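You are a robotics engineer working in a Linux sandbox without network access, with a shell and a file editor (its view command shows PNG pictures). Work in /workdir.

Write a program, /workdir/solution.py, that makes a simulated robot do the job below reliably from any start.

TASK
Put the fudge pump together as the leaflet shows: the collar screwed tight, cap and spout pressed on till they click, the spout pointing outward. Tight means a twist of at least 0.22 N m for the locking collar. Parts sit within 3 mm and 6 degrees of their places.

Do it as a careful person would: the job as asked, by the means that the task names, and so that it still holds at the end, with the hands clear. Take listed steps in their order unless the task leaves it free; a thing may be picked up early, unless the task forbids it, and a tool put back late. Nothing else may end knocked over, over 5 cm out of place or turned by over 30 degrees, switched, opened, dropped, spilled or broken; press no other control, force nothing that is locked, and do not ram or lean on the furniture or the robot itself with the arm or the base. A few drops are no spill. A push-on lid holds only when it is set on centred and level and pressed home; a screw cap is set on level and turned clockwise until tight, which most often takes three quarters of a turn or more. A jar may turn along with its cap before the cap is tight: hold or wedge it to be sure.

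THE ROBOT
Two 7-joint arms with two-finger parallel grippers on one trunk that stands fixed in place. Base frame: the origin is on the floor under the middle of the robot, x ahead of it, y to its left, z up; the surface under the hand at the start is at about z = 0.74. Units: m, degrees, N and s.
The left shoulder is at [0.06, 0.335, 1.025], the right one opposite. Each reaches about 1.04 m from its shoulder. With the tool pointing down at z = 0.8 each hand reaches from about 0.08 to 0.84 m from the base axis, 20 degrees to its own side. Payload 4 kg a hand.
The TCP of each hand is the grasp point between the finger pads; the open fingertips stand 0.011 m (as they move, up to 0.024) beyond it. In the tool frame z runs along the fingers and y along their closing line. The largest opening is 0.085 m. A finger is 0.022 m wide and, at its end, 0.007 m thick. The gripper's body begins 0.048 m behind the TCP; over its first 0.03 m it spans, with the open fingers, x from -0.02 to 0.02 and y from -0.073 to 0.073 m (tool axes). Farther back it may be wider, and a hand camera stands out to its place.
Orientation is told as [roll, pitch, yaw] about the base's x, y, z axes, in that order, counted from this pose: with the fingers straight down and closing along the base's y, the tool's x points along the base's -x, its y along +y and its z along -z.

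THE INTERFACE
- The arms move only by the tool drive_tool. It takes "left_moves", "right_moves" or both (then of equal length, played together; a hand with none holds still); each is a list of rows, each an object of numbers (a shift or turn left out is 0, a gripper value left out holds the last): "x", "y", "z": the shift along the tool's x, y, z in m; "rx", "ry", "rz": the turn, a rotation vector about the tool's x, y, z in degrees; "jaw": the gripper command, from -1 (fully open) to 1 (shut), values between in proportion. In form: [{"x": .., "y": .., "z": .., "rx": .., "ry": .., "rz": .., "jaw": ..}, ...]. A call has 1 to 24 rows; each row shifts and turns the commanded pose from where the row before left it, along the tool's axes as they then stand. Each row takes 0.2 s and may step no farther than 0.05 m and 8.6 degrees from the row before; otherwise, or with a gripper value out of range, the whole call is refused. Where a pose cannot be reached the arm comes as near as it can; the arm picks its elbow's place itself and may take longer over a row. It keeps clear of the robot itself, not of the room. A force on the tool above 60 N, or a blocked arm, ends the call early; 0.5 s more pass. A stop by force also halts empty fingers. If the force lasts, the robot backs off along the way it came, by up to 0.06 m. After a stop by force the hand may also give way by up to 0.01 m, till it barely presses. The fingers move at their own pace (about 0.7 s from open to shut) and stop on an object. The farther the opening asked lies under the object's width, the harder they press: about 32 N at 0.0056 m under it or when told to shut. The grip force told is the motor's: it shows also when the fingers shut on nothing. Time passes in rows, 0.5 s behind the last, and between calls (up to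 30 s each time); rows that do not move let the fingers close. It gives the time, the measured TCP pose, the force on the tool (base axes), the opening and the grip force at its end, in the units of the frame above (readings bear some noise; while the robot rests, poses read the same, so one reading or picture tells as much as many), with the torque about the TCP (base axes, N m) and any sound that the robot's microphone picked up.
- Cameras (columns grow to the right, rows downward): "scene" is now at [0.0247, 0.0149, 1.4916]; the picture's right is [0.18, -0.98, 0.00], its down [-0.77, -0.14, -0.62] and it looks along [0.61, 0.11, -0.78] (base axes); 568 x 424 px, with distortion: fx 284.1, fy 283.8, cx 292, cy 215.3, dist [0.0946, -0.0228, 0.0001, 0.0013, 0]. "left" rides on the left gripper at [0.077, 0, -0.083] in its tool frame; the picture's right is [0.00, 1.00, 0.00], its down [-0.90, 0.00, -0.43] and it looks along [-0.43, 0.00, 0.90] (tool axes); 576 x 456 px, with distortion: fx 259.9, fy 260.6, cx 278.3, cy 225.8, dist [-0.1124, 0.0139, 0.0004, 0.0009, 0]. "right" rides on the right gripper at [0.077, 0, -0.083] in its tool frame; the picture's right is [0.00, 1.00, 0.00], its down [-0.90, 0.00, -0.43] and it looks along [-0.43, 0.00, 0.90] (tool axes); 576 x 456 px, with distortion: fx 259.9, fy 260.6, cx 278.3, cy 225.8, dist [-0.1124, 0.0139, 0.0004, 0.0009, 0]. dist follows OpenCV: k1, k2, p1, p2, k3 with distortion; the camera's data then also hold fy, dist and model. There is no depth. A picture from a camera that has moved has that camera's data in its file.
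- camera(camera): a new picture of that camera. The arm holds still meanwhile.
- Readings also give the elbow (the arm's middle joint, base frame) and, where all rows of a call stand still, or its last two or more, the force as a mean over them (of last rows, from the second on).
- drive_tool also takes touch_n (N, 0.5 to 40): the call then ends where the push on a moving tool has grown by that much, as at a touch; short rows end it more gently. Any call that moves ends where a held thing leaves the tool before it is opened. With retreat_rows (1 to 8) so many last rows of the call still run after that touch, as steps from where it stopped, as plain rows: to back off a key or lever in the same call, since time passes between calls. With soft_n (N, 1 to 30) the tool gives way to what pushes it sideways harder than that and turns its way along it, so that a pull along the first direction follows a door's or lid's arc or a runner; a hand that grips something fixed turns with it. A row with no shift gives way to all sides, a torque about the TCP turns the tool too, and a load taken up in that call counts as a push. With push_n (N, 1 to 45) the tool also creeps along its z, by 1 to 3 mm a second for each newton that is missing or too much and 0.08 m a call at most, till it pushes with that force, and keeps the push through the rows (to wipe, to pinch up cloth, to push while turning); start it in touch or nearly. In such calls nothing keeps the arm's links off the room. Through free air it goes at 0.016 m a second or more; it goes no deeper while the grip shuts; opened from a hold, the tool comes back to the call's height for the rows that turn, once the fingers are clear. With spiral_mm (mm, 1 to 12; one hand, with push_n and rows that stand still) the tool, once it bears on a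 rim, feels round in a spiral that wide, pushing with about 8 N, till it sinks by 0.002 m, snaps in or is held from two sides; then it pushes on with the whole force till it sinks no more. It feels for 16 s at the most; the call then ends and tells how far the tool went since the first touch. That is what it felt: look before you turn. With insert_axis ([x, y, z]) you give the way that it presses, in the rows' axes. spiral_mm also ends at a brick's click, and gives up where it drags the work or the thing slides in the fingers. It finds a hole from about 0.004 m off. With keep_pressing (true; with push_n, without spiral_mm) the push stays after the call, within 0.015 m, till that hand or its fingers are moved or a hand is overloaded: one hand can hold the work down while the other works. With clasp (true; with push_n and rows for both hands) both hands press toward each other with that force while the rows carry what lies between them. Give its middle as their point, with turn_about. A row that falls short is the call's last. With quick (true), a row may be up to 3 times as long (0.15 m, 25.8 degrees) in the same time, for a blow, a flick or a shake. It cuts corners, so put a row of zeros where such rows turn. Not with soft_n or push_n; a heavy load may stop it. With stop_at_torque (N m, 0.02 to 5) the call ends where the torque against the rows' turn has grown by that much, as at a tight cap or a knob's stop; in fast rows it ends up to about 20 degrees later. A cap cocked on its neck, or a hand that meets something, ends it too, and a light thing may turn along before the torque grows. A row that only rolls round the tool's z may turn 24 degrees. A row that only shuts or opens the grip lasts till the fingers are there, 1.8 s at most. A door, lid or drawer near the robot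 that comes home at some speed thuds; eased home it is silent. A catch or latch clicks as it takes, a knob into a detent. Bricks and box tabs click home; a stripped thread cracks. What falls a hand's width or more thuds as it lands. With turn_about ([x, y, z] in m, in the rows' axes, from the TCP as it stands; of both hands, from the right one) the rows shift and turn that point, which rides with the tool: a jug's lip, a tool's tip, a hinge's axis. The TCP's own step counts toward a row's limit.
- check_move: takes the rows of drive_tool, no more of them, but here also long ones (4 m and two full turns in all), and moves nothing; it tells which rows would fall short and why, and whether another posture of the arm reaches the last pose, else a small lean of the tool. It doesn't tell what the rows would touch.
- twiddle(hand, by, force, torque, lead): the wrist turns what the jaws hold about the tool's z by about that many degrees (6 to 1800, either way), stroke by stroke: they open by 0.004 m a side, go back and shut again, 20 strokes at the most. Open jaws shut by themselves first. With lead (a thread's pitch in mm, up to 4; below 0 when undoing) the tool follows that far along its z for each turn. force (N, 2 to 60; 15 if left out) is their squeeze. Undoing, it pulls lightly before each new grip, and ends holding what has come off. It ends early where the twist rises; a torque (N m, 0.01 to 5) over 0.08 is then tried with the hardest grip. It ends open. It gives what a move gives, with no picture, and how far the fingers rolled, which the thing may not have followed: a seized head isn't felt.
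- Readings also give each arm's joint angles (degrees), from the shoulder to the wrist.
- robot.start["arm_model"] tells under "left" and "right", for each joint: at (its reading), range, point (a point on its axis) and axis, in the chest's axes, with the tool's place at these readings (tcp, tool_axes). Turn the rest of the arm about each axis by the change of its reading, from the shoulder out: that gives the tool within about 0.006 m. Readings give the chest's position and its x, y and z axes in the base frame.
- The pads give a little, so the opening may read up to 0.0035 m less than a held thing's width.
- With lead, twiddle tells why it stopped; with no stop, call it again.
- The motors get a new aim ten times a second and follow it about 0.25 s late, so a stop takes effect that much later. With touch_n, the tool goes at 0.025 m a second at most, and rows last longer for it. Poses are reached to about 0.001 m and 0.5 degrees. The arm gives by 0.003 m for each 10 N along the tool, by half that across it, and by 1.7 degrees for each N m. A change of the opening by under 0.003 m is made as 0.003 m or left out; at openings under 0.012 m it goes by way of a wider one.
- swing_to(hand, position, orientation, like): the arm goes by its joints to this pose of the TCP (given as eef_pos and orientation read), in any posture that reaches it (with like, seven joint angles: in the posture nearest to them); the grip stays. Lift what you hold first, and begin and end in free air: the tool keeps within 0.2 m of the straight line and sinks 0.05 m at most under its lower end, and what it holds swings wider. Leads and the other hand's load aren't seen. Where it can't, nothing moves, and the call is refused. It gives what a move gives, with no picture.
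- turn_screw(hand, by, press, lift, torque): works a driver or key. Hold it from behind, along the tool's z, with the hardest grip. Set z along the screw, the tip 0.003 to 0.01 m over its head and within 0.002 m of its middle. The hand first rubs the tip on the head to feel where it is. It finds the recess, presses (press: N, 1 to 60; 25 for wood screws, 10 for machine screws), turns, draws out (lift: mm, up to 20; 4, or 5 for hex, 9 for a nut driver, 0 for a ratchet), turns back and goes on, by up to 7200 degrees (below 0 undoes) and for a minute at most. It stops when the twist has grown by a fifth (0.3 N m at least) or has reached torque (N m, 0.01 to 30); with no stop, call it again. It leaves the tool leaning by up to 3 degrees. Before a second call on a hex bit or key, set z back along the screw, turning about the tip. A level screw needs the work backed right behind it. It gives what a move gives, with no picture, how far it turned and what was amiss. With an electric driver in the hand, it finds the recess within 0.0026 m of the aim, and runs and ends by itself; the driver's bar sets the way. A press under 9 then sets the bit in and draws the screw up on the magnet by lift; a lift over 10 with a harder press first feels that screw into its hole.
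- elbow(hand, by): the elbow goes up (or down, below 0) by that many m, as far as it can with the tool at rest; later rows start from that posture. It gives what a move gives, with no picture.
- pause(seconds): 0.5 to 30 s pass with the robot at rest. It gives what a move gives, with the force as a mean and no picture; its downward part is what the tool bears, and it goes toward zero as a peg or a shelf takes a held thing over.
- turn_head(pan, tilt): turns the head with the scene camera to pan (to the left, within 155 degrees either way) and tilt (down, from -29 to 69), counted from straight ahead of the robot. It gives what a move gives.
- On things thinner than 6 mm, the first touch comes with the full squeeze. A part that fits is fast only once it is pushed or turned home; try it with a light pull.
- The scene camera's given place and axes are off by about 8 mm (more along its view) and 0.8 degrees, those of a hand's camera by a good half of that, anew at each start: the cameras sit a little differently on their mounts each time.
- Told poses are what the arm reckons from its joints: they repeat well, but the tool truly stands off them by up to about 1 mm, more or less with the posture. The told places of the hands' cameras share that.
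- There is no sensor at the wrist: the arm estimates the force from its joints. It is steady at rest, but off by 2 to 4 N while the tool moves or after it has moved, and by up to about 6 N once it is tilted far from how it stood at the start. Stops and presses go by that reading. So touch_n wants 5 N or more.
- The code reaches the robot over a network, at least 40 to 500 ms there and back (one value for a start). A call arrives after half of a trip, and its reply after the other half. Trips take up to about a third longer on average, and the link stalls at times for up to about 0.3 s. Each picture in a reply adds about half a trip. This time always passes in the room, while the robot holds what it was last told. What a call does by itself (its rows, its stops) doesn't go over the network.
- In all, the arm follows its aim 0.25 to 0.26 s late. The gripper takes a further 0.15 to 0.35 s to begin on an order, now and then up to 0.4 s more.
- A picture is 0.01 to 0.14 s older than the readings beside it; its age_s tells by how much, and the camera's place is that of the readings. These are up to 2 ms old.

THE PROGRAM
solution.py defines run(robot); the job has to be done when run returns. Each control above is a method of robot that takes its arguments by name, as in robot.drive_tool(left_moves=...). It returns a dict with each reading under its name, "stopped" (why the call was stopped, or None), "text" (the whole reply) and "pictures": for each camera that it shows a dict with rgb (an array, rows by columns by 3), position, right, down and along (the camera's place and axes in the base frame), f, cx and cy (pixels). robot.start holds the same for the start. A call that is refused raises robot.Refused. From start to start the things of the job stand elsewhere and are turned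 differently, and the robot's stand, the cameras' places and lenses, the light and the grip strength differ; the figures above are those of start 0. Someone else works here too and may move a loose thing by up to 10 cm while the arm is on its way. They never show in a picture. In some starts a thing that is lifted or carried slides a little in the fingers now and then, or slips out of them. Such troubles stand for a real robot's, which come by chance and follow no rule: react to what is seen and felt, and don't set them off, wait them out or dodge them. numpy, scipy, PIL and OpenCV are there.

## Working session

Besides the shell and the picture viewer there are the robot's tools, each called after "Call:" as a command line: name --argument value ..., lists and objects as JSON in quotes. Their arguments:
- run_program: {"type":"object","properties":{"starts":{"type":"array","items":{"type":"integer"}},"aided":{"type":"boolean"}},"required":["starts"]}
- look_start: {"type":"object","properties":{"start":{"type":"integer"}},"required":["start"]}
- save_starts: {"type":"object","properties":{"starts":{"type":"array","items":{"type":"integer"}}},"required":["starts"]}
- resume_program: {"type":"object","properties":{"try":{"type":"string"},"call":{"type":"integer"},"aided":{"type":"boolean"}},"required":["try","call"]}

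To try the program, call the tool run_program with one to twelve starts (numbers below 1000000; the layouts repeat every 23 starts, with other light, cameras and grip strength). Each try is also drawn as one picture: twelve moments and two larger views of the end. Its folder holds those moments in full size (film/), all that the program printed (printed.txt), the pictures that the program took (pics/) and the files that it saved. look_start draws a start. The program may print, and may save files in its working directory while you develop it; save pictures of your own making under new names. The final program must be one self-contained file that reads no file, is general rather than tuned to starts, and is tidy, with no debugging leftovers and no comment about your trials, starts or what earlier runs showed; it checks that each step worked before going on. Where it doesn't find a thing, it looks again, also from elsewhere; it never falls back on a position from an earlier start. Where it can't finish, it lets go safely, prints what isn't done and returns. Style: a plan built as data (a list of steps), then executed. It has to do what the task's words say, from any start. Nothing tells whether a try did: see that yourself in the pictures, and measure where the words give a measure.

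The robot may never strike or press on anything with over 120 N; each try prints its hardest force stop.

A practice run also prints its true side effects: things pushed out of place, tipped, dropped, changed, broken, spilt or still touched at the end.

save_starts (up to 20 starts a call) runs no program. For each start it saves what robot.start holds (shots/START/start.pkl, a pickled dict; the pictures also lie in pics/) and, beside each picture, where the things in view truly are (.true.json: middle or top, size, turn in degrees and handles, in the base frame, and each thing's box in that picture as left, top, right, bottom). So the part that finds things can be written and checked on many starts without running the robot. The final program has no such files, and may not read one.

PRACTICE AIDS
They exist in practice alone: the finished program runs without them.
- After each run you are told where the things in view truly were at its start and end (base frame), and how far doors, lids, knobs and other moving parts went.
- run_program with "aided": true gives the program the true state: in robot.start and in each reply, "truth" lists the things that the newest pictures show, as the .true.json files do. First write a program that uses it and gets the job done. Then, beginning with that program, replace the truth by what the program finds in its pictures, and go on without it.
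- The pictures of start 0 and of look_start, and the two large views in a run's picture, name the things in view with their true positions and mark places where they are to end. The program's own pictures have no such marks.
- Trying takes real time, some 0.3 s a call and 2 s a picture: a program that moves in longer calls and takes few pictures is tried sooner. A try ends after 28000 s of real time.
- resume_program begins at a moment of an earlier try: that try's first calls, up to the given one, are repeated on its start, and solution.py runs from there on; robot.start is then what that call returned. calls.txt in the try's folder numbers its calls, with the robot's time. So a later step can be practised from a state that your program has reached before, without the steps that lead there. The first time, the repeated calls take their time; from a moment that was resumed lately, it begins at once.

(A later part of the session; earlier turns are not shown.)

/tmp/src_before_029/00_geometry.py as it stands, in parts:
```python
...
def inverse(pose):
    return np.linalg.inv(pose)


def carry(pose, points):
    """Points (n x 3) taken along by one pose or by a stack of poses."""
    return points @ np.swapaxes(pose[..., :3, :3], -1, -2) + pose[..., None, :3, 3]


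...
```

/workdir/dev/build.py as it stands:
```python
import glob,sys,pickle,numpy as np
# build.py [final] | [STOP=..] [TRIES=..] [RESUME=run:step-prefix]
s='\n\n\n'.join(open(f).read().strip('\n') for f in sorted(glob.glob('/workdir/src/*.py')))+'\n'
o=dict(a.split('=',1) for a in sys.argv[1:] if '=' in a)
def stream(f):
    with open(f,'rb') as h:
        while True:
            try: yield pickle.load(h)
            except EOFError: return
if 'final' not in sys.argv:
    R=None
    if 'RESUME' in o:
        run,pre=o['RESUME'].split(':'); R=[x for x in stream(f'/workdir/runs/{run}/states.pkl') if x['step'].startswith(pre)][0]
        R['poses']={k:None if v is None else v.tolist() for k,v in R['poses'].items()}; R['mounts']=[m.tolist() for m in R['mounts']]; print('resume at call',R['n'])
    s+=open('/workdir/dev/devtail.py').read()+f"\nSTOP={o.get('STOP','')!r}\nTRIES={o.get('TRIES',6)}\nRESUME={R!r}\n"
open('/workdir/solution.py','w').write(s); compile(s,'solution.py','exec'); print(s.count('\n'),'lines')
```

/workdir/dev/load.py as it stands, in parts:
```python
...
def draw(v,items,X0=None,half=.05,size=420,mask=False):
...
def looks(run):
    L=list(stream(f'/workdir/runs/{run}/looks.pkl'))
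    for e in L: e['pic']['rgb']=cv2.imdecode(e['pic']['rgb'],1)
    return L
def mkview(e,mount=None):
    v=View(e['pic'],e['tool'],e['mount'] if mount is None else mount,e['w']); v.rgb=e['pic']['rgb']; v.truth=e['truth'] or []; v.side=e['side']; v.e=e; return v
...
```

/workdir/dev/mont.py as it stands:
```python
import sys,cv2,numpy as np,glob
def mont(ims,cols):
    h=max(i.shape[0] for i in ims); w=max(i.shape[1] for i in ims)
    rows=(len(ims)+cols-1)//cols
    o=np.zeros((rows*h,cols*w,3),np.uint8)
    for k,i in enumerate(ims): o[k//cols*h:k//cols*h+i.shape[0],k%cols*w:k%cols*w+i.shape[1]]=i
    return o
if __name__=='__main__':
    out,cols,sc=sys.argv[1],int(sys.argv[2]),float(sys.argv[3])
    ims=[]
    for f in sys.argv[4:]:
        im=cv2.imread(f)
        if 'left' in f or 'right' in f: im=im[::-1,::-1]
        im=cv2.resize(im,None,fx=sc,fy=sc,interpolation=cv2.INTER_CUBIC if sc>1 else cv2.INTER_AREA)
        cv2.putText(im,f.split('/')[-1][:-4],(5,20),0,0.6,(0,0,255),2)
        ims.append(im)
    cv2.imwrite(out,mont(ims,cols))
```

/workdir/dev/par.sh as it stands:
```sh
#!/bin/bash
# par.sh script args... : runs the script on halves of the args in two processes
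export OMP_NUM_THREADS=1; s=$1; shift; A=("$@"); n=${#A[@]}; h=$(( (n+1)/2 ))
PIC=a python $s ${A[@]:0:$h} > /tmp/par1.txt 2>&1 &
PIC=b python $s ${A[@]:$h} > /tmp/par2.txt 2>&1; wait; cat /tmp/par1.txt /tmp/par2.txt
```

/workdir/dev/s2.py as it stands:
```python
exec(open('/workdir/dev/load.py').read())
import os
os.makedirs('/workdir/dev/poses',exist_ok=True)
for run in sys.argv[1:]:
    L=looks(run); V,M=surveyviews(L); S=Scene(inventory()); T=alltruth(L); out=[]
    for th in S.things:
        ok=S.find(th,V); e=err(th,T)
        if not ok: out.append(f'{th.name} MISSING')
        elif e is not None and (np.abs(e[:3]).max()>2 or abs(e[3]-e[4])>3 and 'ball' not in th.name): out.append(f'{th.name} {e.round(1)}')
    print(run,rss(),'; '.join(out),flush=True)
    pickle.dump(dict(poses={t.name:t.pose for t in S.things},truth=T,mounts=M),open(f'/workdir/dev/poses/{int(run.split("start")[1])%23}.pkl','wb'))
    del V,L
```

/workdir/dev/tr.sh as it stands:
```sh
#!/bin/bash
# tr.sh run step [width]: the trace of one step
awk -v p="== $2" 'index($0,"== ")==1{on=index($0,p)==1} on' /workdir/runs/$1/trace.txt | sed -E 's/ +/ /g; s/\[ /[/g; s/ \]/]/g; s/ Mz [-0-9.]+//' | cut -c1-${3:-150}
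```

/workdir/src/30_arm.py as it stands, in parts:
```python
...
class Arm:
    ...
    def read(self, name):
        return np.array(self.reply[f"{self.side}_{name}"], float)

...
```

```bash
cd /workdir && dev/tr.sh 028_start1051 "press the spout" 170 | grep -v " swing\| picture" | head -70; python dev/build.py && time dev/par.sh dev/s2.py $(ls runs | grep -E '^01[89]_')
```

```text
== press the spout on, pointing outward 1245
 1253 t2008 r drive 1 jaw [521.8 -171.9 895.] F [-0.6 -0.5 3.2] w 84.7 
 searched spout 3v 0.04 score 0.36 err [1.1 -0.1 -1.7] tilt 99.4/101 yaw 2.3 0.4s
 searched spout 3v 0.28 score 0.36 err [1.1 -0.1 -1.7] tilt 99.4/101 yaw 2.3 0.7s
 refit spout err [1.3 -1.4 -2.5] tilt 97.4/101 yaw 4.2 
 picking spout aside=False right cost 1.8 swivel 0 w 28.8 lean 82 bearing -180 2.3s
 1265 t2026 r drive 1 jaw [489.8 -109.6 1010.1] F [0.6 0.5 0.1] w 40.7 
 refit spout err [1.4 -1.4 -1.7] tilt 97.3/101 yaw 4.3 
 1272 t2042 r drive 2 {'touch_n': 10} [521.3 -85.2 794.4] F [-0.4 0.5 1.1] w 40.7 
 1274 t2045 r drive 5 {'touch_n': 8} [527.5 -85.6 770.5] F [1.4 -0.4 2.2] w 40.7 
 1276 t2047 r drive 1 jaw [527.4 -85.8 770.7] F [1.4 -0.1 2.5] w 28.9 
 1278 t2050 r drive 4 [527.3 -85.8 800.9] F [0.7 0.4 -2.] w 28.9 
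 sight_load spout err [-0.5 -0.9 0.4] tilt 2.3/7 yaw -2.2 like 0.43 held [-16.4 0.1 16.7] 84.3 
 1288 t2067 r drive 3 [652.8 -1. 880.9] F [-2.4 2.5 -0.7] w 28.9 
 sight_load spout err [0.5 -1.4 -0.1] tilt 0.4/5 yaw -2.5 like 0.43 held [-16.4 0.1 16.6] 84.6 
 1292 t2070 r drive 1 [651.7 -0.2 875.5] F [-3. 1.6 1.2] w 28.9 
 1294 t2072 r drive 1 [652.7 -0.9 876.6] F [-3.6 1.6 2.] w 28.9 
 1296 t2075 r drive 1 [651.9 0.2 876.2] F [-2. 1.4 0.9] w 28.9 
 1298 t2077 r drive 1 [651.5 -0.9 875.8] F [-2.2 1.8 2.1] w 28.9 
 1300 t2080 r drive 6 {'touch_n': 7} [652.6 -1.2 870.2] F [-2.5 1.4 0.] w 28.9 stopped in row 5 (right): TOUCH 
 above 7.2 
 1302 t2089 r drive 2 {'push_n': 8, 'spiral_mm': 3, 'T': [(152.0, 0.861), (-79.0, 0.798)]} [651.8 -10.9 863.8] F [8.9 1.5 8.7] w 28.9 
 above 0.2 
 1304 t2091 r drive 1 [650.8 -11.8 863.7] F [6. -0.4 5.3] w 28.9 
 1306 t2093 r drive 1 [649.2 -12.5 864.1] F [2.6 -0.9 2.4] w 28.9 
 above 0.4 
 1308 t2096 r drive 1 jaw [649.2 -12.7 863.8] F [-2.3 1.6 2.2] w 40.7 
 1310 t2099 r drive 5 [649.6 -54.4 867.8] F [-3.5 3.2 1.6] w 40.7 
 1317 t2114 r drive 1 jaw [640.8 -73.2 894.4] F [1.1 0.7 1.6] w 85.1 
 sight_seat spout score 0.37 dz 0.6 yaw -90.9 err [-0.3 -0.2 -1.2] tilt 0.0/0 yaw 0.1 
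 1330 t2131 r drive 1 jaw [676. -52.5 1009.9] F [-0.9 0.1 -0.5] w 24.1 
 1334 t2138 r drive 8 {'touch_n': 10} [615.5 -2.2 915.8] F [0.5 -0.2 -0.1] w 23.7 
 1336 t2141 r drive 1 {'touch_n': 10} [614.5 -2.6 914.7] F [0.9 -1.3 0.3] w 23.7 
 1338 t2143 r drive 1 {'touch_n': 10} [616. -2.7 914.9] F [0.3 0.6 1.] w 24.1 
 1340 t2145 r drive 1 {'touch_n': 10} [614.8 -2.2 916.8] F [0.9 0.2 0.1] w 24.1 
 1342 t2147 r drive 1 jaw [614.9 -2.3 915.9] F [1. 1.1 0.8] w 11.5 
 1344 t2152 r drive 13 [638.4 -30.8 916.1] F [0.1 1.7 0.3] w 11.5 
 1346 t2154 r drive 1 jaw [638.5 -30.9 916.3] F [0.1 1.6 0.4] w 24.4 
 1348 t2157 r drive 5 [635.4 -42. 960.2] F [-1.5 3. -0.3] w 24.4 
 1354 t2168 r drive 1 jaw [568.5 37.2 894.7] F [1.3 0.8 1.3] w 85.1 
 sight_seat spout score 0.35 dz 0.6 yaw -24.1 err [0.8 0.2 -1.1] tilt 0.0/0 yaw 1.1 
 1367 t2185 r drive 1 jaw [603.1 56.8 1010.1] F [2. 0.1 -1.] w 24.4 
 1372 t2199 r drive 8 {'touch_n': 10} [645.7 -4.9 916.] F [1.2 0.1 -0.3] w 24.4 
 1374 t2202 r drive 1 jaw [645.8 -4.8 916.2] F [1.6 0. 0.] w 11.8 
 1376 t2205 r drive 5 [649. -5.1 916.] F [-1.3 -0.3 0.9] w 11.8 
 1378 t2210 r drive 22 {'touch_n': 30} [649.6 -5.1 914.5] F [-1.7 0.3 2.6] w 11.8 stopped in row 18 (right): TOUCH snap 
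 1380 t2213 r drive 1 jaw [648.9 -5.3 913.8] F [0.2 0.6 1.1] w 24.1 
 1382 t2216 r drive 5 [649.4 -5. 958.8] F [-0.7 1. -0.7] w 24.1 
 1389 t2231 r drive 1 jaw [636. -85.2 895.1] F [0.2 -0.9 0.4] w 84.7 
 sight_seat spout score 0.52 dz -0.3 yaw -3.8 err [-0.2 -1.2 -0.] tilt 0.0/0 yaw -0.1 
1889 lines
Still running in the background as job /tmp/bash_jobs.1000/43c4698056be (pid 18431).
```

```bash
cd /workdir; J=/tmp/bash_jobs.1000/43c4698056be; cat $J/rc 2>/dev/null; tail -30 $J/stdout | cut -c1-220; echo ---; cat /tmp/par1.txt /tmp/par2.txt | cut -c1-220; pgrep -af s2.py
```

```text
0
 1376 t2205 r drive 5 [649. -5.1 916.] F [-1.3 -0.3 0.9] w 11.8 
 1378 t2210 r drive 22 {'touch_n': 30} [649.6 -5.1 914.5] F [-1.7 0.3 2.6] w 11.8 stopped in row 18 (right): TOUCH snap 
 1380 t2213 r drive 1 jaw [648.9 -5.3 913.8] F [0.2 0.6 1.1] w 24.1 
 1382 t2216 r drive 5 [649.4 -5. 958.8] F [-0.7 1. -0.7] w 24.1 
 1389 t2231 r drive 1 jaw [636. -85.2 895.1] F [0.2 -0.9 0.4] w 84.7 
 sight_seat spout score 0.52 dz -0.3 yaw -3.8 err [-0.2 -1.2 -0.] tilt 0.0/0 yaw -0.1 
1889 lines
018_start0 [237, 237] spout [ -1.4   1.2  -2.1 105.7 101.   -0.9]; first ball [ -4.5   1.3  -2.5   0.    0.  136.9]
018_start1 [244, 244] spring [ 0.8  2.2 -1.2  0.   0.  11.1]; first ball [ -0.3   1.   -2.    0.    0.  166.2]
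018_start10 [245, 245] 
018_start11 [240, 250] spout [  0.6   1.1   2.6  98.  101.    0.3]; first ball [ -3.    2.   -0.2   0.    0.  179.7]
018_start2 [247, 250] 
018_start3 [249, 250] second ball [-2.3 -1.2 -1.   0.   0.   4.5]
018_start4 [242, 250] spout [  1.1  -0.8  -1.5  99.2 103.    5. ]; spring [  -1.1   -1.6   -3.2   91.3   90.  -179.3]; second ball [ -1.3   2.5  -2.9   0.    0.  150.1]
018_start5 [249, 250] 
018_start6 [248, 251] first ball [ -2.5  -1.4  -0.7   0.    0.  -95.2]; second ball [ -3.1   0.5  -0.2   0.    0.  -28.7]
018_start7 [249, 251] first ball [ -1.4  -2.   -1.    0.    0.  106.2]
018_start8 [243, 252] plunger [ 0.3 -0.5 -5.6 99.1 96.  -6.3]
018_start9 [249, 252] spout [  0.6   0.3  -0.4  99.9 103.   -0.4]
019_start12 [237, 237] spring [ 1.2  2.9 -0.6  0.   0.  23.2]; first ball [-2.4 -1.7 -1.8  0.   0.   4.9]
019_start13 [242, 242] first ball [-3.3 -1.9 -0.4  0.   0.  19.7]
019_start14 [243, 243] 
019_start15 [244, 247] first ball [  -1.6   -2.5   -1.3    0.     0.  -155.4]
019_start16 [244, 247] spring [  -0.7    4.1   -3.    88.7   90.  -164.3]; second ball [ -2.3  -0.2  -1.2   0.    0.  -58.2]
019_start17 [245, 248] 
019_start18 [246, 250] spout [ -0.2   0.3   0.1 105.1 101.   -0.2]
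019_start19 [242, 250] spout [  0.7   0.3  -1.3 104.4 101.   -2.3]
019_start20 [242, 250] second ball [  1.8   2.4  -0.8   0.    0.  152.2]
019_start21 [246, 250] cover [ 0.4  0.7 -2.4  8.7 10.  -0.3]
019_start22 [245, 250] first ball [-2.1 -2.4 -1.3  0.   0.  -7.9]
---
018_start0 [237, 237] spout [ -1.4   1.2  -2.1 105.7 101.   -0.9]; first ball [ -4.5   1.3  -2.5   0.    0.  136.9]
018_start1 [244, 244] spring [ 0.8  2.2 -1.2  0.   0.  11.1]; first ball [ -0.3   1.   -2.    0.    0.  166.2]
018_start10 [245, 245] 
018_start11 [240, 250] spout [  0.6   1.1   2.6  98.  101.    0.3]; first ball [ -3.    2.   -0.2   0.    0.  179.7]
018_start2 [247, 250] 
018_start3 [249, 250] second ball [-2.3 -1.2 -1.   0.   0.   4.5]
018_start4 [242, 250] spout [  1.1  -0.8  -1.5  99.2 103.    5. ]; spring [  -1.1   -1.6   -3.2   91.3   90.  -179.3]; second ball [ -1.3   2.5  -2.9   0.    0.  150.1]
018_start5 [249, 250] 
018_start6 [248, 251] first ball [ -2.5  -1.4  -0.7   0.    0.  -95.2]; second ball [ -3.1   0.5  -0.2   0.    0.  -28.7]
018_start7 [249, 251] first ball [ -1.4  -2.   -1.    0.    0.  106.2]
018_start8 [243, 252] plunger [ 0.3 -0.5 -5.6 99.1 96.  -6.3]
018_start9 [249, 252] spout [  0.6   0.3  -0.4  99.9 103.   -0.4]
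019_start12 [237, 237] spring [ 1.2  2.9 -0.6  0.   0.  23.2]; first ball [-2.4 -1.7 -1.8  0.   0.   4.9]
019_start13 [242, 242] first ball [-3.3 -1.9 -0.4  0.   0.  19.7]
019_start14 [243, 243] 
019_start15 [244, 247] first ball [  -1.6   -2.5   -1.3    0.     0.  -155.4]
019_start16 [244, 247] spring [  -0.7    4.1   -3.    88.7   90.  -164.3]; second ball [ -2.3  -0.2  -1.2   0.    0.  -58.2]
019_start17 [245, 248] 
019_start18 [246, 250] spout [ -0.2   0.3   0.1 105.1 101.   -0.2]
019_start19 [242, 250] spout [  0.7   0.3  -1.3 104.4 101.   -2.3]
019_start20 [242, 250] second ball [  1.8   2.4  -0.8   0.    0.  152.2]
019_start21 [246, 250] cover [ 0.4  0.7 -2.4  8.7 10.  -0.3]
019_start22 [245, 250] first ball [-2.1 -2.4 -1.3  0.   0.  -7.9]
```

```bash
cd /workdir && python dev/build.py final && python dev/lint.py && python dev/build.py TRIES=10
```

```text
1794 lines
unused def run
undefined set()
long []
1889 lines
```

Call:
run_program --starts '[1052,1009,1051,1031,1049,4,16]' --aided true

```text
start 1052: the program ran to its end; ended at 1739 s after 1088 calls; force stops 0; side effects: none; picture: runs/029_start1052/film.png
truly, at the start (base frame, m): large valve ball middle [0.553, -0.356, 0.749], turned 107.0 degrees; pump spring middle [0.751, 0.184, 0.765], turned 92.0 degrees; pump plunger middle [0.551, 0.118, 0.799], turned 8.0 degrees; pump cover middle [0.551, 0.411, 0.762], turned 2.0 degrees; portion ring middle [0.528, 0.018, 0.747], turned 89.0 degrees; portion ring middle [0.562, -0.263, 0.752], turned -45.0 degrees; locking collar middle [0.769, 0.006, 0.757], turned 173.0 degrees; plunger cap middle [0.896, -0.179, 0.757], turned 95.0 degrees; pump spout middle [0.675, -0.308, 0.752], turned 124.0 degrees; pump body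 middle [0.65, 0.088, 0.798], turned -90.0 degrees; small drying board middle [0.64, -0.161, 0.772], turned -86.0 degrees; large drying board middle [0.563, 0.31, 0.751], turned -104.0 degrees
truly, at the end (base frame, m): pump cover middle [0.652, 0.093, 0.849], turned -91.0 degrees; portion ring middle [0.653, 0.098, 0.885], turned 20.0 degrees; portion ring middle [0.653, 0.098, 0.899], turned 1.0 degrees; locking collar middle [0.653, 0.099, 0.861], turned 157.0 degrees; plunger cap middle [0.652, 0.098, 0.932], turned 94.0 degrees; pump spout middle [0.652, 0.029, 0.879], turned -90.0 degrees; large drying board middle [0.563, 0.31, 0.751], turned -104.0 degrees
The pump is put together.

start 1009: the program ran to its end; ended at 1642 s after 1076 calls; force stops 0; side effects: none; picture: runs/029_start1009/film.png
truly, at the start (base frame, m): large valve ball middle [0.698, -0.199, 0.757], turned 165.0 degrees; pump spring middle [0.689, 0.084, 0.765], turned 14.0 degrees; pump plunger middle [0.552, -0.018, 0.799], turned -169.0 degrees; pump cover middle [0.544, 0.288, 0.763], turned -11.0 degrees; portion ring middle [0.538, -0.093, 0.747], turned 28.0 degrees; portion ring middle [0.697, -0.354, 0.755], turned -68.0 degrees; small valve ball middle [0.676, -0.455, 0.747], turned -155.0 degrees; locking collar middle [0.52, -0.453, 0.757], turned -94.0 degrees; plunger cap middle [0.765, -0.009, 0.757], turned 18.0 degrees; pump spout middle [0.613, -0.256, 0.755], turned 164.0 degrees; large drying board middle [0.543, 0.192, 0.751], turned -79.0 degrees; small drying board middle [0.703, -0.309, 0.772], turned -87.0 degrees; pump body middle [0.65, -0.062, 0.798], turned -90.0 degrees
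truly, at the end (base frame, m): pump cover middle [0.65, -0.053, 0.849], turned -91.0 degrees; small valve ball middle [0.65, -0.093, 0.841], turned 145.0 degrees; locking collar middle [0.651, -0.047, 0.861], turned -83.0 degrees; plunger cap middle [0.651, -0.047, 0.932], turned -11.0 degrees; pump spout middle [0.649, -0.117, 0.879], turned -91.0 degrees; large drying board middle [0.543, 0.192, 0.751], turned -79.0 degrees
put the spring in: something has been moved
The pump is put together.

start 1051: the program ran to its end; ended at 1824 s after 1151 calls; force stops 0; side effects: none; picture: runs/029_start1051/film.png
truly, at the start (base frame, m): large valve ball middle [0.669, -0.248, 0.757], turned 136.0 degrees; pump spring middle [0.801, 0.211, 0.756], turned 57.0 degrees; pump plunger middle [0.461, 0.197, 0.799], turned -130.0 degrees; pump cover middle [0.726, 0.407, 0.763], turned -10.0 degrees; portion ring middle [0.646, -0.129, 0.755], turned -119.0 degrees; portion ring middle [0.605, -0.312, 0.752], turned 121.0 degrees; small valve ball middle [0.618, -0.361, 0.747], turned 28.0 degrees; locking collar middle [0.717, -0.375, 0.757], turned -170.0 degrees; plunger cap middle [0.813, -0.238, 0.757], turned 121.0 degrees; pump spout middle [0.511, -0.108, 0.751], turned -93.0 degrees; pump body middle [0.65, 0.038, 0.798], turned -90.0 degrees; small drying board middle [0.65, -0.195, 0.772], turned -90.0 degrees
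truly, at the end (base frame, m): pump cover middle [0.653, 0.044, 0.849], turned -90.0 degrees; portion ring middle [0.653, 0.049, 0.885], turned -17.0 degrees; portion ring middle [0.654, 0.05, 0.899], turned 99.0 degrees; locking collar middle [0.654, 0.049, 0.861], turned -100.0 degrees; plunger cap middle [0.653, 0.049, 0.932], turned -169.0 degrees; pump spout middle [0.654, -0.021, 0.879], turned -89.0 degrees
The pump is put together.

start 1031: the program ran to its end; ended at 1748 s after 1194 calls; force stops 0; side effects: none; picture: runs/029_start1031/film.png
truly, at the start (base frame, m): large valve ball middle [0.747, 0.111, 0.749], turned -143.0 degrees; pump spring middle [0.755, 0.197, 0.765], turned -119.0 degrees; pump plunger middle [0.526, 0.162, 0.799], turned -114.0 degrees; pump cover middle [0.579, 0.365, 0.761], turned 0.0 degrees; portion ring middle [0.481, -0.252, 0.747], turned 15.0 degrees; portion ring middle [0.806, -0.169, 0.747], turned -54.0 degrees; small valve ball middle [0.535, -0.011, 0.747], turned -146.0 degrees; locking collar middle [0.752, 0.037, 0.757], turned 11.0 degrees; plunger cap middle [0.446, 0.048, 0.757], turned 125.0 degrees; pump spout middle [0.669, -0.36, 0.751], turned -138.0 degrees; small drying board middle [0.65, -0.195, 0.772], turned -90.0 degrees; large drying board middle [0.65, 0.285, 0.751], turned -90.0 degrees; pump body middle [0.65, 0.038, 0.798], turned -90.0 degrees
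truly, at the end (base frame, m): pump cover middle [0.656, 0.05, 0.849], turned -96.0 degrees; portion ring middle [0.656, 0.057, 0.899], turned 2.0 degrees; portion ring middle [0.656, 0.057, 0.885], turned -67.0 degrees; locking collar middle [0.656, 0.056, 0.861], turned -83.0 degrees; plunger cap middle [0.656, 0.057, 0.932], turned 150.0 degrees; pump spout middle [0.649, -0.013, 0.879], turned -96.0 degrees; large drying board middle [0.65, 0.285, 0.751], turned -90.0 degrees
put the spring in: something has been moved
put the plunger in: the arm was stopped on its way: stopped (left): the held thing left the tool
The pump is put together.

start 1049: the program ran to its end; ended at 1578 s after 1099 calls; force stops 0; side effects: none; picture: runs/029_start1049/film.png
truly, at the start (base frame, m): large valve ball middle [0.493, 0.011, 0.749], turned -101.0 degrees; pump spring middle [0.759, 0.235, 0.765], turned -8.0 degrees; pump plunger middle [0.537, 0.103, 0.799], turned 9.0 degrees; pump cover middle [0.601, 0.425, 0.765], turned -57.0 degrees; portion ring middle [0.76, -0.321, 0.747], turned -145.0 degrees; portion ring middle [0.497, -0.099, 0.747], turned -16.0 degrees; small valve ball middle [0.723, -0.003, 0.747], turned 133.0 degrees; locking collar middle [0.625, -0.026, 0.763], turned -126.0 degrees; plunger cap middle [0.661, -0.153, 0.764], turned -136.0 degrees; pump spout middle [0.799, -0.201, 0.751], turned 49.0 degrees; small drying board middle [0.65, -0.145, 0.772], turned -90.0 degrees; pump body middle [0.65, 0.088, 0.798], turned -90.0 degrees; large drying board middle [0.596, 0.363, 0.751], turned -110.0 degrees
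truly, at the end (base frame, m): pump cover middle [0.654, 0.093, 0.849], turned -91.0 degrees; portion ring middle [0.653, 0.099, 0.885], turned -136.0 degrees; portion ring middle [0.654, 0.099, 0.899], turned 19.0 degrees; locking collar middle [0.653, 0.099, 0.861], turned -168.0 degrees; plunger cap middle [0.654, 0.099, 0.932], turned 136.0 degrees; pump spout middle [0.652, 0.029, 0.879], turned -91.0 degrees; large drying board middle [0.596, 0.363, 0.751], turned -110.0 degrees
put the spring in: something has been moved
The pump is put together.

start 4: the program ran to its end; ended at 469 s after 285 calls; force stops 0; side effects: none; picture: runs/029_start4/film.png
truly, at the start (base frame, m): large valve ball middle [0.476, -0.07, 0.749], turned -161.0 degrees; pump spring middle [0.537, 0.135, 0.756], turned 164.0 degrees; pump plunger middle [0.47, 0.259, 0.807], turned -121.0 degrees; pump cover middle [0.572, 0.446, 0.758], turned 115.0 degrees; portion ring middle [0.519, 0.046, 0.747], turned 64.0 degrees; portion ring middle [0.447, 0.018, 0.747], turned 86.0 degrees; small valve ball middle [0.709, -0.239, 0.755], turned 106.0 degrees; locking collar middle [0.797, -0.181, 0.757], turned 16.0 degrees; plunger cap middle [0.754, -0.033, 0.757], turned 30.0 degrees; pump spout middle [0.755, -0.31, 0.756], turned -160.0 degrees; small drying board middle [0.65, -0.195, 0.772], turned -90.0 degrees; large drying board middle [0.565, 0.303, 0.751], turned -105.0 degrees; pump body middle [0.65, 0.038, 0.798], turned -90.0 degrees
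truly, at the end (base frame, m): large valve ball middle [0.476, -0.07, 0.749], turned -161.0 degrees; pump spring middle [0.537, 0.135, 0.756], turned 164.0 degrees; pump plunger middle [0.47, 0.259, 0.807], turned -121.0 degrees; pump cover middle [0.572, 0.446, 0.758], turned 115.0 degrees; portion ring middle [0.519, 0.046, 0.747], turned 64.0 degrees; portion ring middle [0.447, 0.018, 0.747], turned 86.0 degrees; plunger cap middle [0.754, -0.033, 0.757], turned 30.0 degrees; large drying board middle [0.565, 0.303, 0.751], turned -105.0 degrees
drop one valve ball in: the first ball is not seen in its place
drop one valve ball in: the first ball cannot be grasped where it lies
drop one valve ball in: the first ball cannot be grasped where it lies
drop one valve ball in: the first ball cannot be grasped where it lies
drop one valve ball in: the first ball cannot be grasped where it lies
drop one valve ball in: the first ball cannot be grasped where it lies
Not done: drop one valve ball in; drop the other valve ball in; put the spring in; put the plunger in; make room round the pump; put the cover on; screw the collar on tight; put the first ring on; put the second ring on; press the cap on; press the spout on, pointing outward

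start 16: the program ran to its end; ended at 1926 s after 1084 calls; force stops 0; side effects: none; picture: runs/029_start16/film.png
truly, at the start (base frame, m): large valve ball middle [0.669, -0.248, 0.757], turned 136.0 degrees; pump spring middle [0.801, 0.211, 0.756], turned 57.0 degrees; pump plunger middle [0.461, 0.197, 0.799], turned -130.0 degrees; pump cover middle [0.726, 0.407, 0.763], turned -10.0 degrees; portion ring middle [0.646, -0.129, 0.755], turned -119.0 degrees; portion ring middle [0.605, -0.312, 0.752], turned 121.0 degrees; small valve ball middle [0.618, -0.361, 0.747], turned 28.0 degrees; locking collar middle [0.717, -0.375, 0.757], turned -170.0 degrees; plunger cap middle [0.813, -0.238, 0.757], turned 121.0 degrees; pump spout middle [0.511, -0.108, 0.751], turned -93.0 degrees; pump body middle [0.65, 0.038, 0.798], turned -90.0 degrees; small drying board middle [0.65, -0.195, 0.772], turned -90.0 degrees
truly, at the end (base frame, m): pump cover middle [0.654, 0.043, 0.849], turned -92.0 degrees; portion ring middle [0.654, 0.05, 0.885], turned -132.0 degrees; portion ring middle [0.654, 0.05, 0.899], turned 84.0 degrees; locking collar middle [0.654, 0.05, 0.861], turned -82.0 degrees; plunger cap middle [0.653, 0.049, 0.932], turned 132.0 degrees; pump spout middle [0.652, -0.02, 0.879], turned -92.0 degrees
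The pump is put together.
```

```bash
cd /workdir && dev/tr.sh 029_start4 "drop one" 170 | grep -v " swing" | head -70; for r in 1009 1031 1049; do dev/tr.sh 029_start$r "put the spring" 170 | grep -v " swing\| picture" | head -14; done
```

```text
== drop one valve ball in 56
 61 picture
 65 picture
 69 picture
 searched first ball 3v 0.04 score 1.56 err [-1.1 -0.6 -0.8] tilt 0.0/0 1.2s
 searched first ball 3v 0.28 score 1.56 err [-1.1 -0.6 -0.8] tilt 0.0/0 0.9s
 refit first ball err [-0.4 0.2 -1.5] tilt 0.0/0 
 picking first ball aside=False right cost 1.9 swivel 35 w 15.8 lean -0 bearing -159 5.4s
 70 t135 r drive 1 jaw [653.7 -248.3 1010.1] F [0.4 0.8 -0.7] w 28.5 
 76 picture
 refit first ball err [-2.8 -1. -2.] tilt 0.0/0 
 77 t151 r drive 2 {'touch_n': 10} [709.7 -238.8 796.4] F [1.8 0.1 1.5] w 28.5 
 79 t154 r drive 5 {'touch_n': 8} [710. -238.6 771.6] F [1. 0.1 1.9] w 28.5 
 81 t157 r drive 1 jaw [710.8 -237. 772.7] F [1.5 3. 0.7] w 14.1 
 83 t159 r drive 3 [709.8 -239.2 802.] F [0.9 -0.8 -0.1] w 13.5 
 90 picture
 sight_load first ball err [-4.1 9.5 -5.4] tilt 0.1/25 like 0.57 held [10.3 -0.1 29.1] -0.2 
 91 t181 r drive 2 [653.3 -6.3 891.4] F [1.5 -0.8 0.3] w 13.5 
 93 t183 r drive 1 [653.7 -5. 891.9] F [1.4 -0.6 -0.4] w 13.5 
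 95 t185 r drive 1 [653.3 -6.5 892.] F [2.5 2.1 0.5] w 13.5 
 97 t187 r drive 1 [653.4 -5.4 891.7] F [1.4 0.8 0.2] w 13.5 
 100 picture
 sight_load first ball err [-7.3 16.9 -6.7] tilt 0.2/25 like 1.36 held [18.5 -0.1 30.3] -0.2 
 101 t191 r drive 1 [656.3 -13.3 887.7] F [1. 1.6 -1.1] w 13.5 
 103 t193 r drive 2 {'touch_n': 7} [656.9 -13.7 884.6] F [1.1 0. -0.9] w 13.5 
 above -0.4 
 above -0.4 
 105 t196 r drive 1 jaw [656.9 -13.6 884.8] F [1.2 0.1 -0.8] w 27.9 thud 
 107 t199 r drive 5 [656.6 -13.7 929.9] F [2.4 1.3 -2.1] w 27.9 
 113 t210 r drive 1 jaw [603.7 -22.7 895.] F [0.9 1.6 0.8] w 85.2 
 116 picture
 sight_seat first ball score 1.16 None 
 SETBACK the first ball is not seen in its place
 121 picture
 sight_seat first ball score 1.16 None 
 127 picture
 133 picture
 137 picture
 searched first ball 3v 0.04 score 0.00 None 0.1s
 searched first ball 3v 0.28 score 0.59 err [69.5 -72.3 -9.2] tilt 0.0/25 0.4s
 145 picture
 149 picture
 153 picture
 157 picture
 161 picture
 165 picture
 172 picture
 176 picture
 180 picture
 184 picture
 188 picture
 192 picture
 searched first ball 12v 0.59 score 0.99 err [-21. 422.9 -9.2] tilt 0.0/25 1.7s
 refit first ball err [-18.5 420.6 -9.2] tilt 0.0/25 
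 198 picture
 202 picture
 206 picture
 searched first ball 3v 0.04 score 1.20 err [-20.5 423.3 -9.2] tilt 0.0/25 0.7s
 searched first ball 3v 0.28 score 1.20 err [-20.5 423.3 -9.2] tilt 0.0/25 0.4s
 refit first ball err [-20.8 422.1 -9.9] tilt 0.0/25 
 picking first ball aside=False NONE 0.4s
 picking first ball aside=True NONE 0.5s
 SETBACK the first ball cannot be grasped where it lies
 211 picture
 215 picture
 223 picture
 searched first ball 3v 0.04 score 1.22 err [-21.1 423. -9.9] tilt 0.0/25 0.5s
 searched first ball 3v 0.28 score 1.22 err [-21.1 423. -9.9] tilt 0.0/25 0.5s
 refit first ball err [-21.9 423.6 -9.1] tilt 0.0/25 
 picking first ball aside=False NONE 0.4s
== put the spring in 176
 searched spring 3v 0.04 score 0.60 err [1. 0.1 0.] tilt 0.0/0 0.6s
 searched spring 3v 0.28 score 0.60 err [1. 0.1 0.] tilt 0.0/0 0.7s
 refit spring err [0.6 0. -0.5] tilt 0.0/0 
 picking spring aside=False left cost 1.2 swivel 0 w 33.1 lean 35 bearing 26 4.5s
 195 t323 l drive 1 jaw [580. 202.9 918.] F [2.2 0.3 -2.3] w 45.1 
 gone spring 
 SETBACK something has been moved
 211 t353 l drive 1 jaw [678.1 88.7 894.8] F [0.7 0.8 -1.2] w 85.2 
 searched spring 3v 0.04 score 0.00 None 0.1s
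 searched spring 3v 0.28 score 0.57 err [0.9 0. 0.] tilt 0.0/0 0.9s
 refit spring err [0.7 -0.1 -0.4] tilt 0.0/0 
 searched spring 3v 0.04 score 0.58 err [0.4 1. 0.] tilt 0.0/0 0.7s
 searched spring 3v 0.28 score 0.58 err [0.3 1.1 0.] tilt 0.0/0 0.7s
== put the spring in 185
 searched spring 3v 0.04 score 0.51 err [-0.2 1.4 0.] tilt 0.0/0 0.4s
 searched spring 3v 0.28 score 0.51 err [-0.2 1.4 0.] tilt 0.0/0 0.5s
 refit spring err [-0.9 1.4 0.3] tilt 0.0/0 
 picking spring aside=False left cost 1.2 swivel 0 w 33.1 lean 35 bearing 60 4.4s
 200 t304 l drive 1 jaw [625. 295.5 917.8] F [0.1 -0.6 1.] w 45.2 
 gone spring 
 SETBACK something has been moved
 214 t332 l drive 1 jaw [741.8 200.9 894.9] F [0.1 0.2 0.7] w 85.1 
 searched spring 3v 0.04 score 0.26 err [-7.4 100.1 -5.3] tilt 98.9/0 0.5s
 searched spring 3v 0.28 score 0.48 err [-0.1 0.7 0.] tilt 0.0/0 0.8s
 refit spring err [-0.7 -0.1 -1.] tilt 0.0/0 
 searched spring 3v 0.04 score 0.47 err [1.3 0.8 0.] tilt 0.0/0 0.7s
 searched spring 3v 0.28 score 0.47 err [1.3 0.8 0.] tilt 0.0/0 1.4s
== put the spring in 185
 searched spring 3v 0.04 score 0.60 err [-0. 0.8 0.] tilt 0.0/0 0.5s
 searched spring 3v 0.28 score 0.60 err [-0. 0.8 0.] tilt 0.0/0 1.0s
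 refit spring err [0.3 1. -0.6] tilt 0.0/0 
 picking spring aside=False left cost 1.2 swivel 0 w 33.1 lean 35 bearing -71 3.9s
 200 t301 l drive 1 jaw [625. 327.5 917.9] F [1.3 1. -0.9] w 45.3 
 gone spring 
 SETBACK something has been moved
 213 t321 l drive 1 jaw [746.7 237.5 895.1] F [1.1 0.8 1.2] w 85.3 
 searched spring 3v 0.04 score 0.05 err [2.8 -57.8 -8.2] tilt 90.0/0 0.4s
 searched spring 3v 0.28 score 0.60 err [0.8 -0.9 0.] tilt 0.0/0 1.1s
 refit spring err [0. -1. -0.6] tilt 0.0/0 
 searched spring 3v 0.04 score 0.64 err [-0.2 0.5 0.] tilt 0.0/0 0.8s
 searched spring 3v 0.28 score 0.64 err [-0.2 0.5 0.] tilt 0.0/0 1.7s
```

```bash
cd /workdir && cat > /tmp/t4.py <<'EOF'
exec(open('/workdir/dev/load.py').read())
L={e['n']:e for e in looks('029_start4')}
for n,e in L.items():
    if n>70: print(n,[(t['name'][:5],(np.array(t['centre'])*1000).round().tolist()) for t in e['truth'] if 'small v' in t['name']])
ims=[]
for n in(76,90,100,116):
    e=L[n]; v=mkview(e); ims.append(draw(v,[],None,size=576))
cv2.imwrite('/workdir/pics/q.png',np.vstack([np.hstack(ims[:2]),np.hstack(ims[2:])]))
EOF
python /tmp/t4.py | head -24
```

```text
76 [('small', [709.0, -239.0, 755.0])]
90 [('small', [670.0, -42.0, 879.0])]
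100 [('small', [654.0, -5.0, 876.0])]
116 [('small', [657.0, -14.0, 757.0])]
121 [('small', [657.0, -14.0, 757.0])]
127 [('small', [657.0, -14.0, 757.0])]
133 []
137 [('small', [657.0, -14.0, 757.0])]
145 [('small', [657.0, -14.0, 757.0])]
149 [('small', [657.0, -14.0, 757.0])]
153 [('small', [657.0, -14.0, 757.0])]
157 [('small', [657.0, -14.0, 757.0])]
161 [('small', [657.0, -14.0, 757.0])]
165 [('small', [657.0, -14.0, 757.0])]
172 []
176 [('small', [657.0, -14.0, 757.0])]
180 [('small', [657.0, -14.0, 757.0])]
184 [('small', [657.0, -14.0, 757.0])]
188 [('small', [657.0, -14.0, 757.0])]
192 []
198 []
202 []
206 []
211 []
```

View /workdir/pics/q.png

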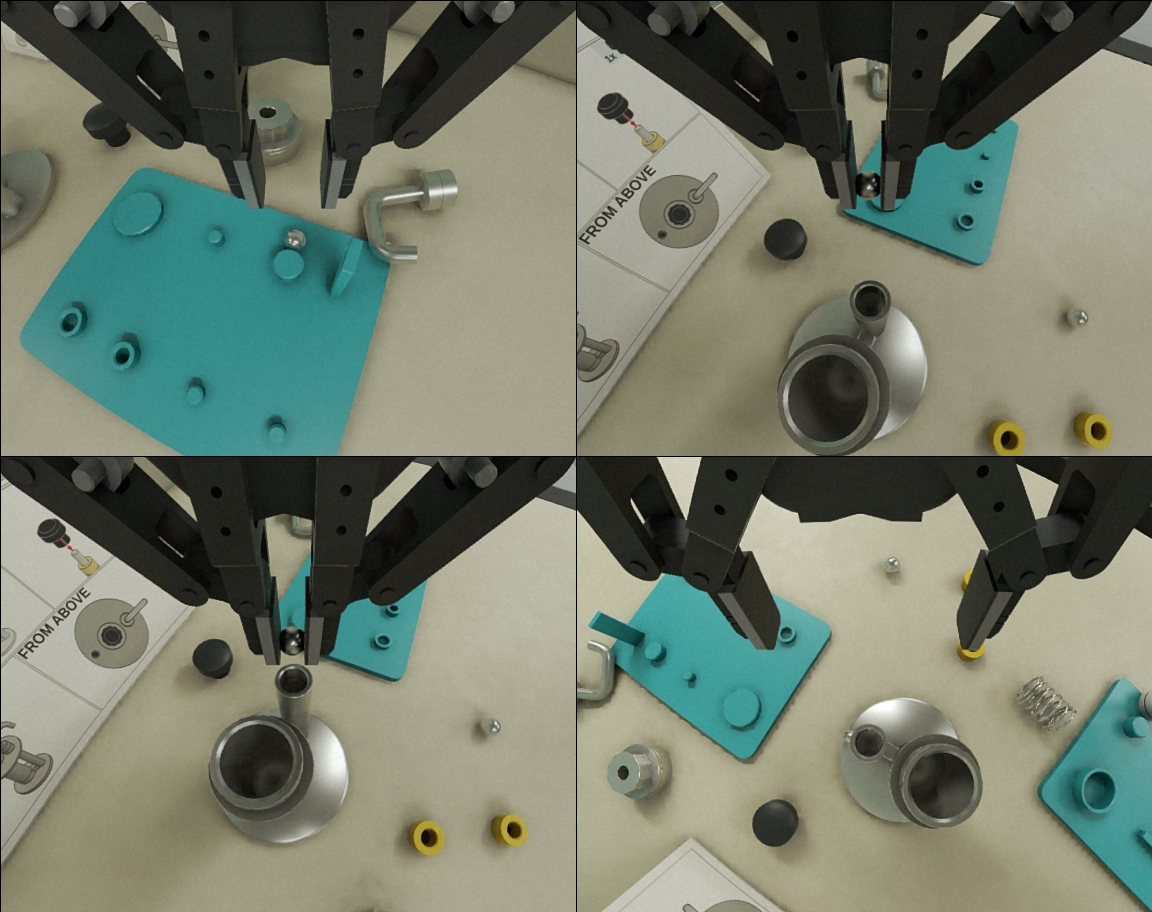

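```bash
cd /workdir && cat > dev/b4.py <<'EOF'
exec(open('/workdir/dev/load.py').read())
out=[]
for run in sys.argv[1:]:
    L=[e for e in looks(run) if e['load'] and 'ball' in e['load']]
    for e in L:
        c=carry(e['tool']@e['held'],np.array([[0,0,.008]]))[0]
        ts=[t for t in e['truth'] if 'ball' in t['name'] and np.linalg.norm(t['centre']-c)<.03]
        if ts: out.append((run,e,ts[0]))
pickle.dump(out,open('/tmp/hballs.pkl','wb')); print(len(out))
prev=None
for run,e,t in out:
    k=(run,e['load']); tr=carry(inverse(e['tool']),np.array([t['centre']]))[0]*1000; r=t['size'][0]/2
    est=carry(e['held'],np.array([[0,0,r]]))[0]*1000
    if k!=prev: print('\n',run[4:],t['name'][:5],end=' ')
    print('| true',tr[[0,2]].round(0),'est',est[[0,2]].round(0),end=' '); prev=k
EOF
python dev/b4.py $(ls runs | grep -E '^0(21|24|28|29)_'); echo; grep -hE -B3 "left the tool|slipped|was stopped on its way" runs/0{21,24,28,29}_*/printed.txt | grep -E "left the tool|slipped|was stopped on its way" | cut -c1-90 | sort | uniq -c
```

```text
127

 start23 small | true [-4. 22.] est [-5. 21.] | true [-3. 22.] est [-4. 22.] 
 start23 large | true [-2. 19.] est [-1. 19.] | true [-2. 19.] est [-2. 19.] 
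 start27 small | true [ 3. 18.] est [ 4. 19.] | true [ 4. 18.] est [ 3. 19.] 
 start27 large | true [ 1. 16.] est [-0. 16.] | true [ 1. 16.] est [-1. 16.] 
 start30 large | true [-0. 15.] est [-0. 17.] | true [ 1. 16.] est [-1. 17.] 
 start30 small | true [ 2. 21.] est [-1. 20.] | true [ 1. 21.] est [ 1. 22.] 
 start35 large | true [ 4. 16.] est [ 0. 17.] | true [ 4. 17.] est [ 3. 17.] 
 start35 small | true [-2. 18.] est [-0. 18.] | true [-2. 18.] est [-2. 18.] 
 start39 small | true [-4. 20.] est [-2. 20.] | true [-5. 20.] est [-5. 19.] 
 start39 large | true [ 6. 17.] est [ 4. 17.] | true [ 6. 17.] est [ 5. 17.] 
 start42 large | true [-0. 18.] est [-0. 17.] | true [ 1. 17.] est [-0. 17.] 
 start42 small | true [ 2. 19.] est [-0. 19.] | true [ 1. 18.] est [ 1. 19.] 
 start44 large | true [-2. 16.] est [ 0. 16.] | true [-2. 16.] est [-1. 16.] 
 start44 small | true [ 0. 19.] est [-0. 19.] | true [ 0. 18.] est [-0. 19.] 
 start45 large | true [ 0. 16.] est [-0. 17.] | true [ 0. 17.] est [-1. 17.] 
 start45 small | true [-0. 19.] est [ 0. 19.] | true [-1. 19.] est [-0. 19.] 
 start48 large | true [ 1. 19.] est [-1. 18.] | true [ 1. 19.] est [-1. 19.] 
 start48 small | true [-2. 19.] est [-0. 19.] | true [-2. 18.] est [-2. 18.] 
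 start49 small | true [-1. 17.] est [ 0. 18.] | true [-1. 17.] est [-1. 18.] 
 start49 large | true [ 2. 16.] est [ 0. 17.] | true [ 1. 17.] est [ 1. 17.] 
 start51 large | true [-2. 18.] est [-1. 19.] | true [-2. 19.] est [-2. 19.] 
 start51 small | true [11. 20.] est [ 6. 22.] | true [11. 19.] est [ 7. 23.] 
 start52 large | true [-4. 17.] est [-2. 18.] | true [-4. 18.] est [-4. 17.] 
 start52 small | true [-3. 20.] est [-2. 21.] | true [-3. 20.] est [-4. 21.] 
 start54 large | true [ 0. 16.] est [ 0. 17.] | true [ 1. 17.] est [-0. 17.] 
 start54 small | true [ 3. 18.] est [ 0. 18.] | true [ 3. 18.] est [ 2. 19.] 
 start55 large | true [ 1. 16.] est [-0. 16.] | true [ 1. 16.] est [ 0. 17.] 
 start55 small | true [-2. 18.] est [-0. 19.] | true [-1. 18.] est [-2. 19.] 
 start57 small | true [ 3. 22.] est [ 6. 22.] | true [ 3. 22.] est [ 4. 21.] 
 start57 large | true [ 2. 17.] est [-0. 17.] | true [ 2. 18.] est [ 1. 18.] 
 start59 large | true [ 0. 19.] est [-1. 19.] | true [ 0. 19.] est [-1. 19.] 
 start59 small | true [ 0. 21.] est [-1. 21.] | true [ 0. 21.] est [ 0. 21.] 
 start1004 large | true [ 1. 16.] est [-0. 17.] | true [ 1. 16.] est [-0. 17.] 
 start1004 small | true [-1. 18.] est [ 0. 19.] | true [ 0. 20.] est [-1. 20.] | true [ 0. 20.] est [-0. 21.] 
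 start1009 large | true [-0. 17.] est [ 0. 16.] | true [-0. 16.] est [-1. 16.] 
 start1009 small | true [ 1. 15.] est [ 0. 18.] | true [ 1. 16.] est [-1. 18.] 
 start1011 large | true [-1. 17.] est [-0. 17.] | true [-0. 17.] est [-1. 17.] 
 start1011 small | true [-2. 19.] est [ 1. 19.] | true [-1. 18.] est [-1. 18.] 
 start1025 large | true [-1. 18.] est [-2. 19.] | true [-1. 18.] est [-2. 19.] 
 start1025 small | true [ 2. 21.] est [ 2. 21.] | true [ 2. 20.] est [ 1. 21.] 
 start1030 large | true [-1. 17.] est [ 0. 17.] | true [-1. 17.] est [-1. 17.] 
 start1030 small | true [ 2. 19.] est [ 0. 19.] | true [ 2. 18.] est [ 1. 19.] 
 start1031 large | true [ 1. 16.] est [ 1. 17.] | true [ 0. 16.] est [ 0. 17.] 
 start1031 small | true [-1. 18.] est [-0. 19.] | true [-1. 18.] est [-2. 18.] 
 start1049 large | true [-1. 16.] est [-0. 16.] | true [-1. 16.] est [-1. 16.] 
 start1049 small | true [-3. 20.] est [-2. 20.] | true [-3. 20.] est [-3. 20.] 
 start1051 large | true [ 5. 16.] est [ 5. 17.] | true [ 5. 17.] est [ 4. 17.] 
 start1051 small | true [-3. 18.] est [-2. 20.] | true [-4. 18.] est [-3. 19.] 
 start1052 large | true [-1. 18.] est [-1. 18.] | true [-2. 17.] est [-2. 18.] 
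 start1052 small | true [ 3. 19.] est [ 1. 26.] | true [ 4. 19.] est [ 0. 25.] 
 start1009 large | true [ 1. 17.] est [-0. 16.] | true [ 1. 17.] est [ 0. 16.] 
 start1009 small | true [ 1. 15.] est [ 1. 20.] | true [ 2. 16.] est [-1. 19.] 
 start1031 large | true [ 0. 17.] est [ 0. 16.] | true [ 0. 17.] est [ 0. 16.] 
 start1031 small | true [-4. 19.] est [-0. 18.] | true [-4. 19.] est [-4. 18.] 
 start1049 large | true [ 3. 13.] est [ 0. 17.] | true [ 3. 13.] est [-1. 16.] 
 start1049 small | true [-3. 19.] est [-2. 21.] | true [-2. 19.] est [-3. 20.] 
 start1051 large | true [ 6. 18.] est [ 4. 17.] | true [ 5. 18.] est [ 5. 17.] 
 start1051 small | true [ 2. 18.] est [ 0. 22.] | true [ 1. 17.] est [-1. 21.] 
 start1052 large | true [-2. 17.] est [-2. 18.] | true [-1. 17.] est [-3. 18.] 
 start1052 small | true [-0. 20.] est [-2. 22.] | true [-0. 19.] est [-2. 22.] 
 start16 large | true [ 5. 16.] est [ 4. 16.] | true [ 5. 16.] est [ 5. 17.] 
 start16 small | true [ 0. 18.] est [-0. 21.] | true [-0. 18.] est [-1. 21.] 
 start4 small | true [-0. 16.] est [ 5. 21.] | true [ 0. 16.] est [10. 22.] 
      2 press the spout on, pointing outward: the arm was stopped on its way
      1 put the first ring on: the arm was stopped on its way
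      2 put the plunger in: the arm was stopped on its way
      1 put the plunger in: the arm was stopped on its way: stopped (left): the held thing left th
      1 put the plunger in: the hand was stopped on its way
      1 put the spring in: the arm was stopped on its way
      1 screw the collar on tight: the arm was stopped on its way
      1 screw the collar on tight: the collar has slipped out of the fingers
      2 take the hands away: the plunger has slipped out of the fingers
```

```bash
cd /workdir && cat > /tmp/t5.py <<'EOF'
exec(open('/workdir/dev/load.py').read())
C=pickle.load(open('/tmp/hballs.pkl','rb'))
ims=[]
for run,e,t in C[::-1][:100:2]:
    v=mkview(e); ims.append(draw(v,[],carry(e['tool'],np.array([[0,0,.018]]))[0],.028,130))
cv2.imwrite('/workdir/pics/q.png',np.vstack([np.hstack(ims[i:i+10]) for i in range(0,len(ims),10)]))
EOF
python /tmp/t5.py
```

```text
(no output)
```

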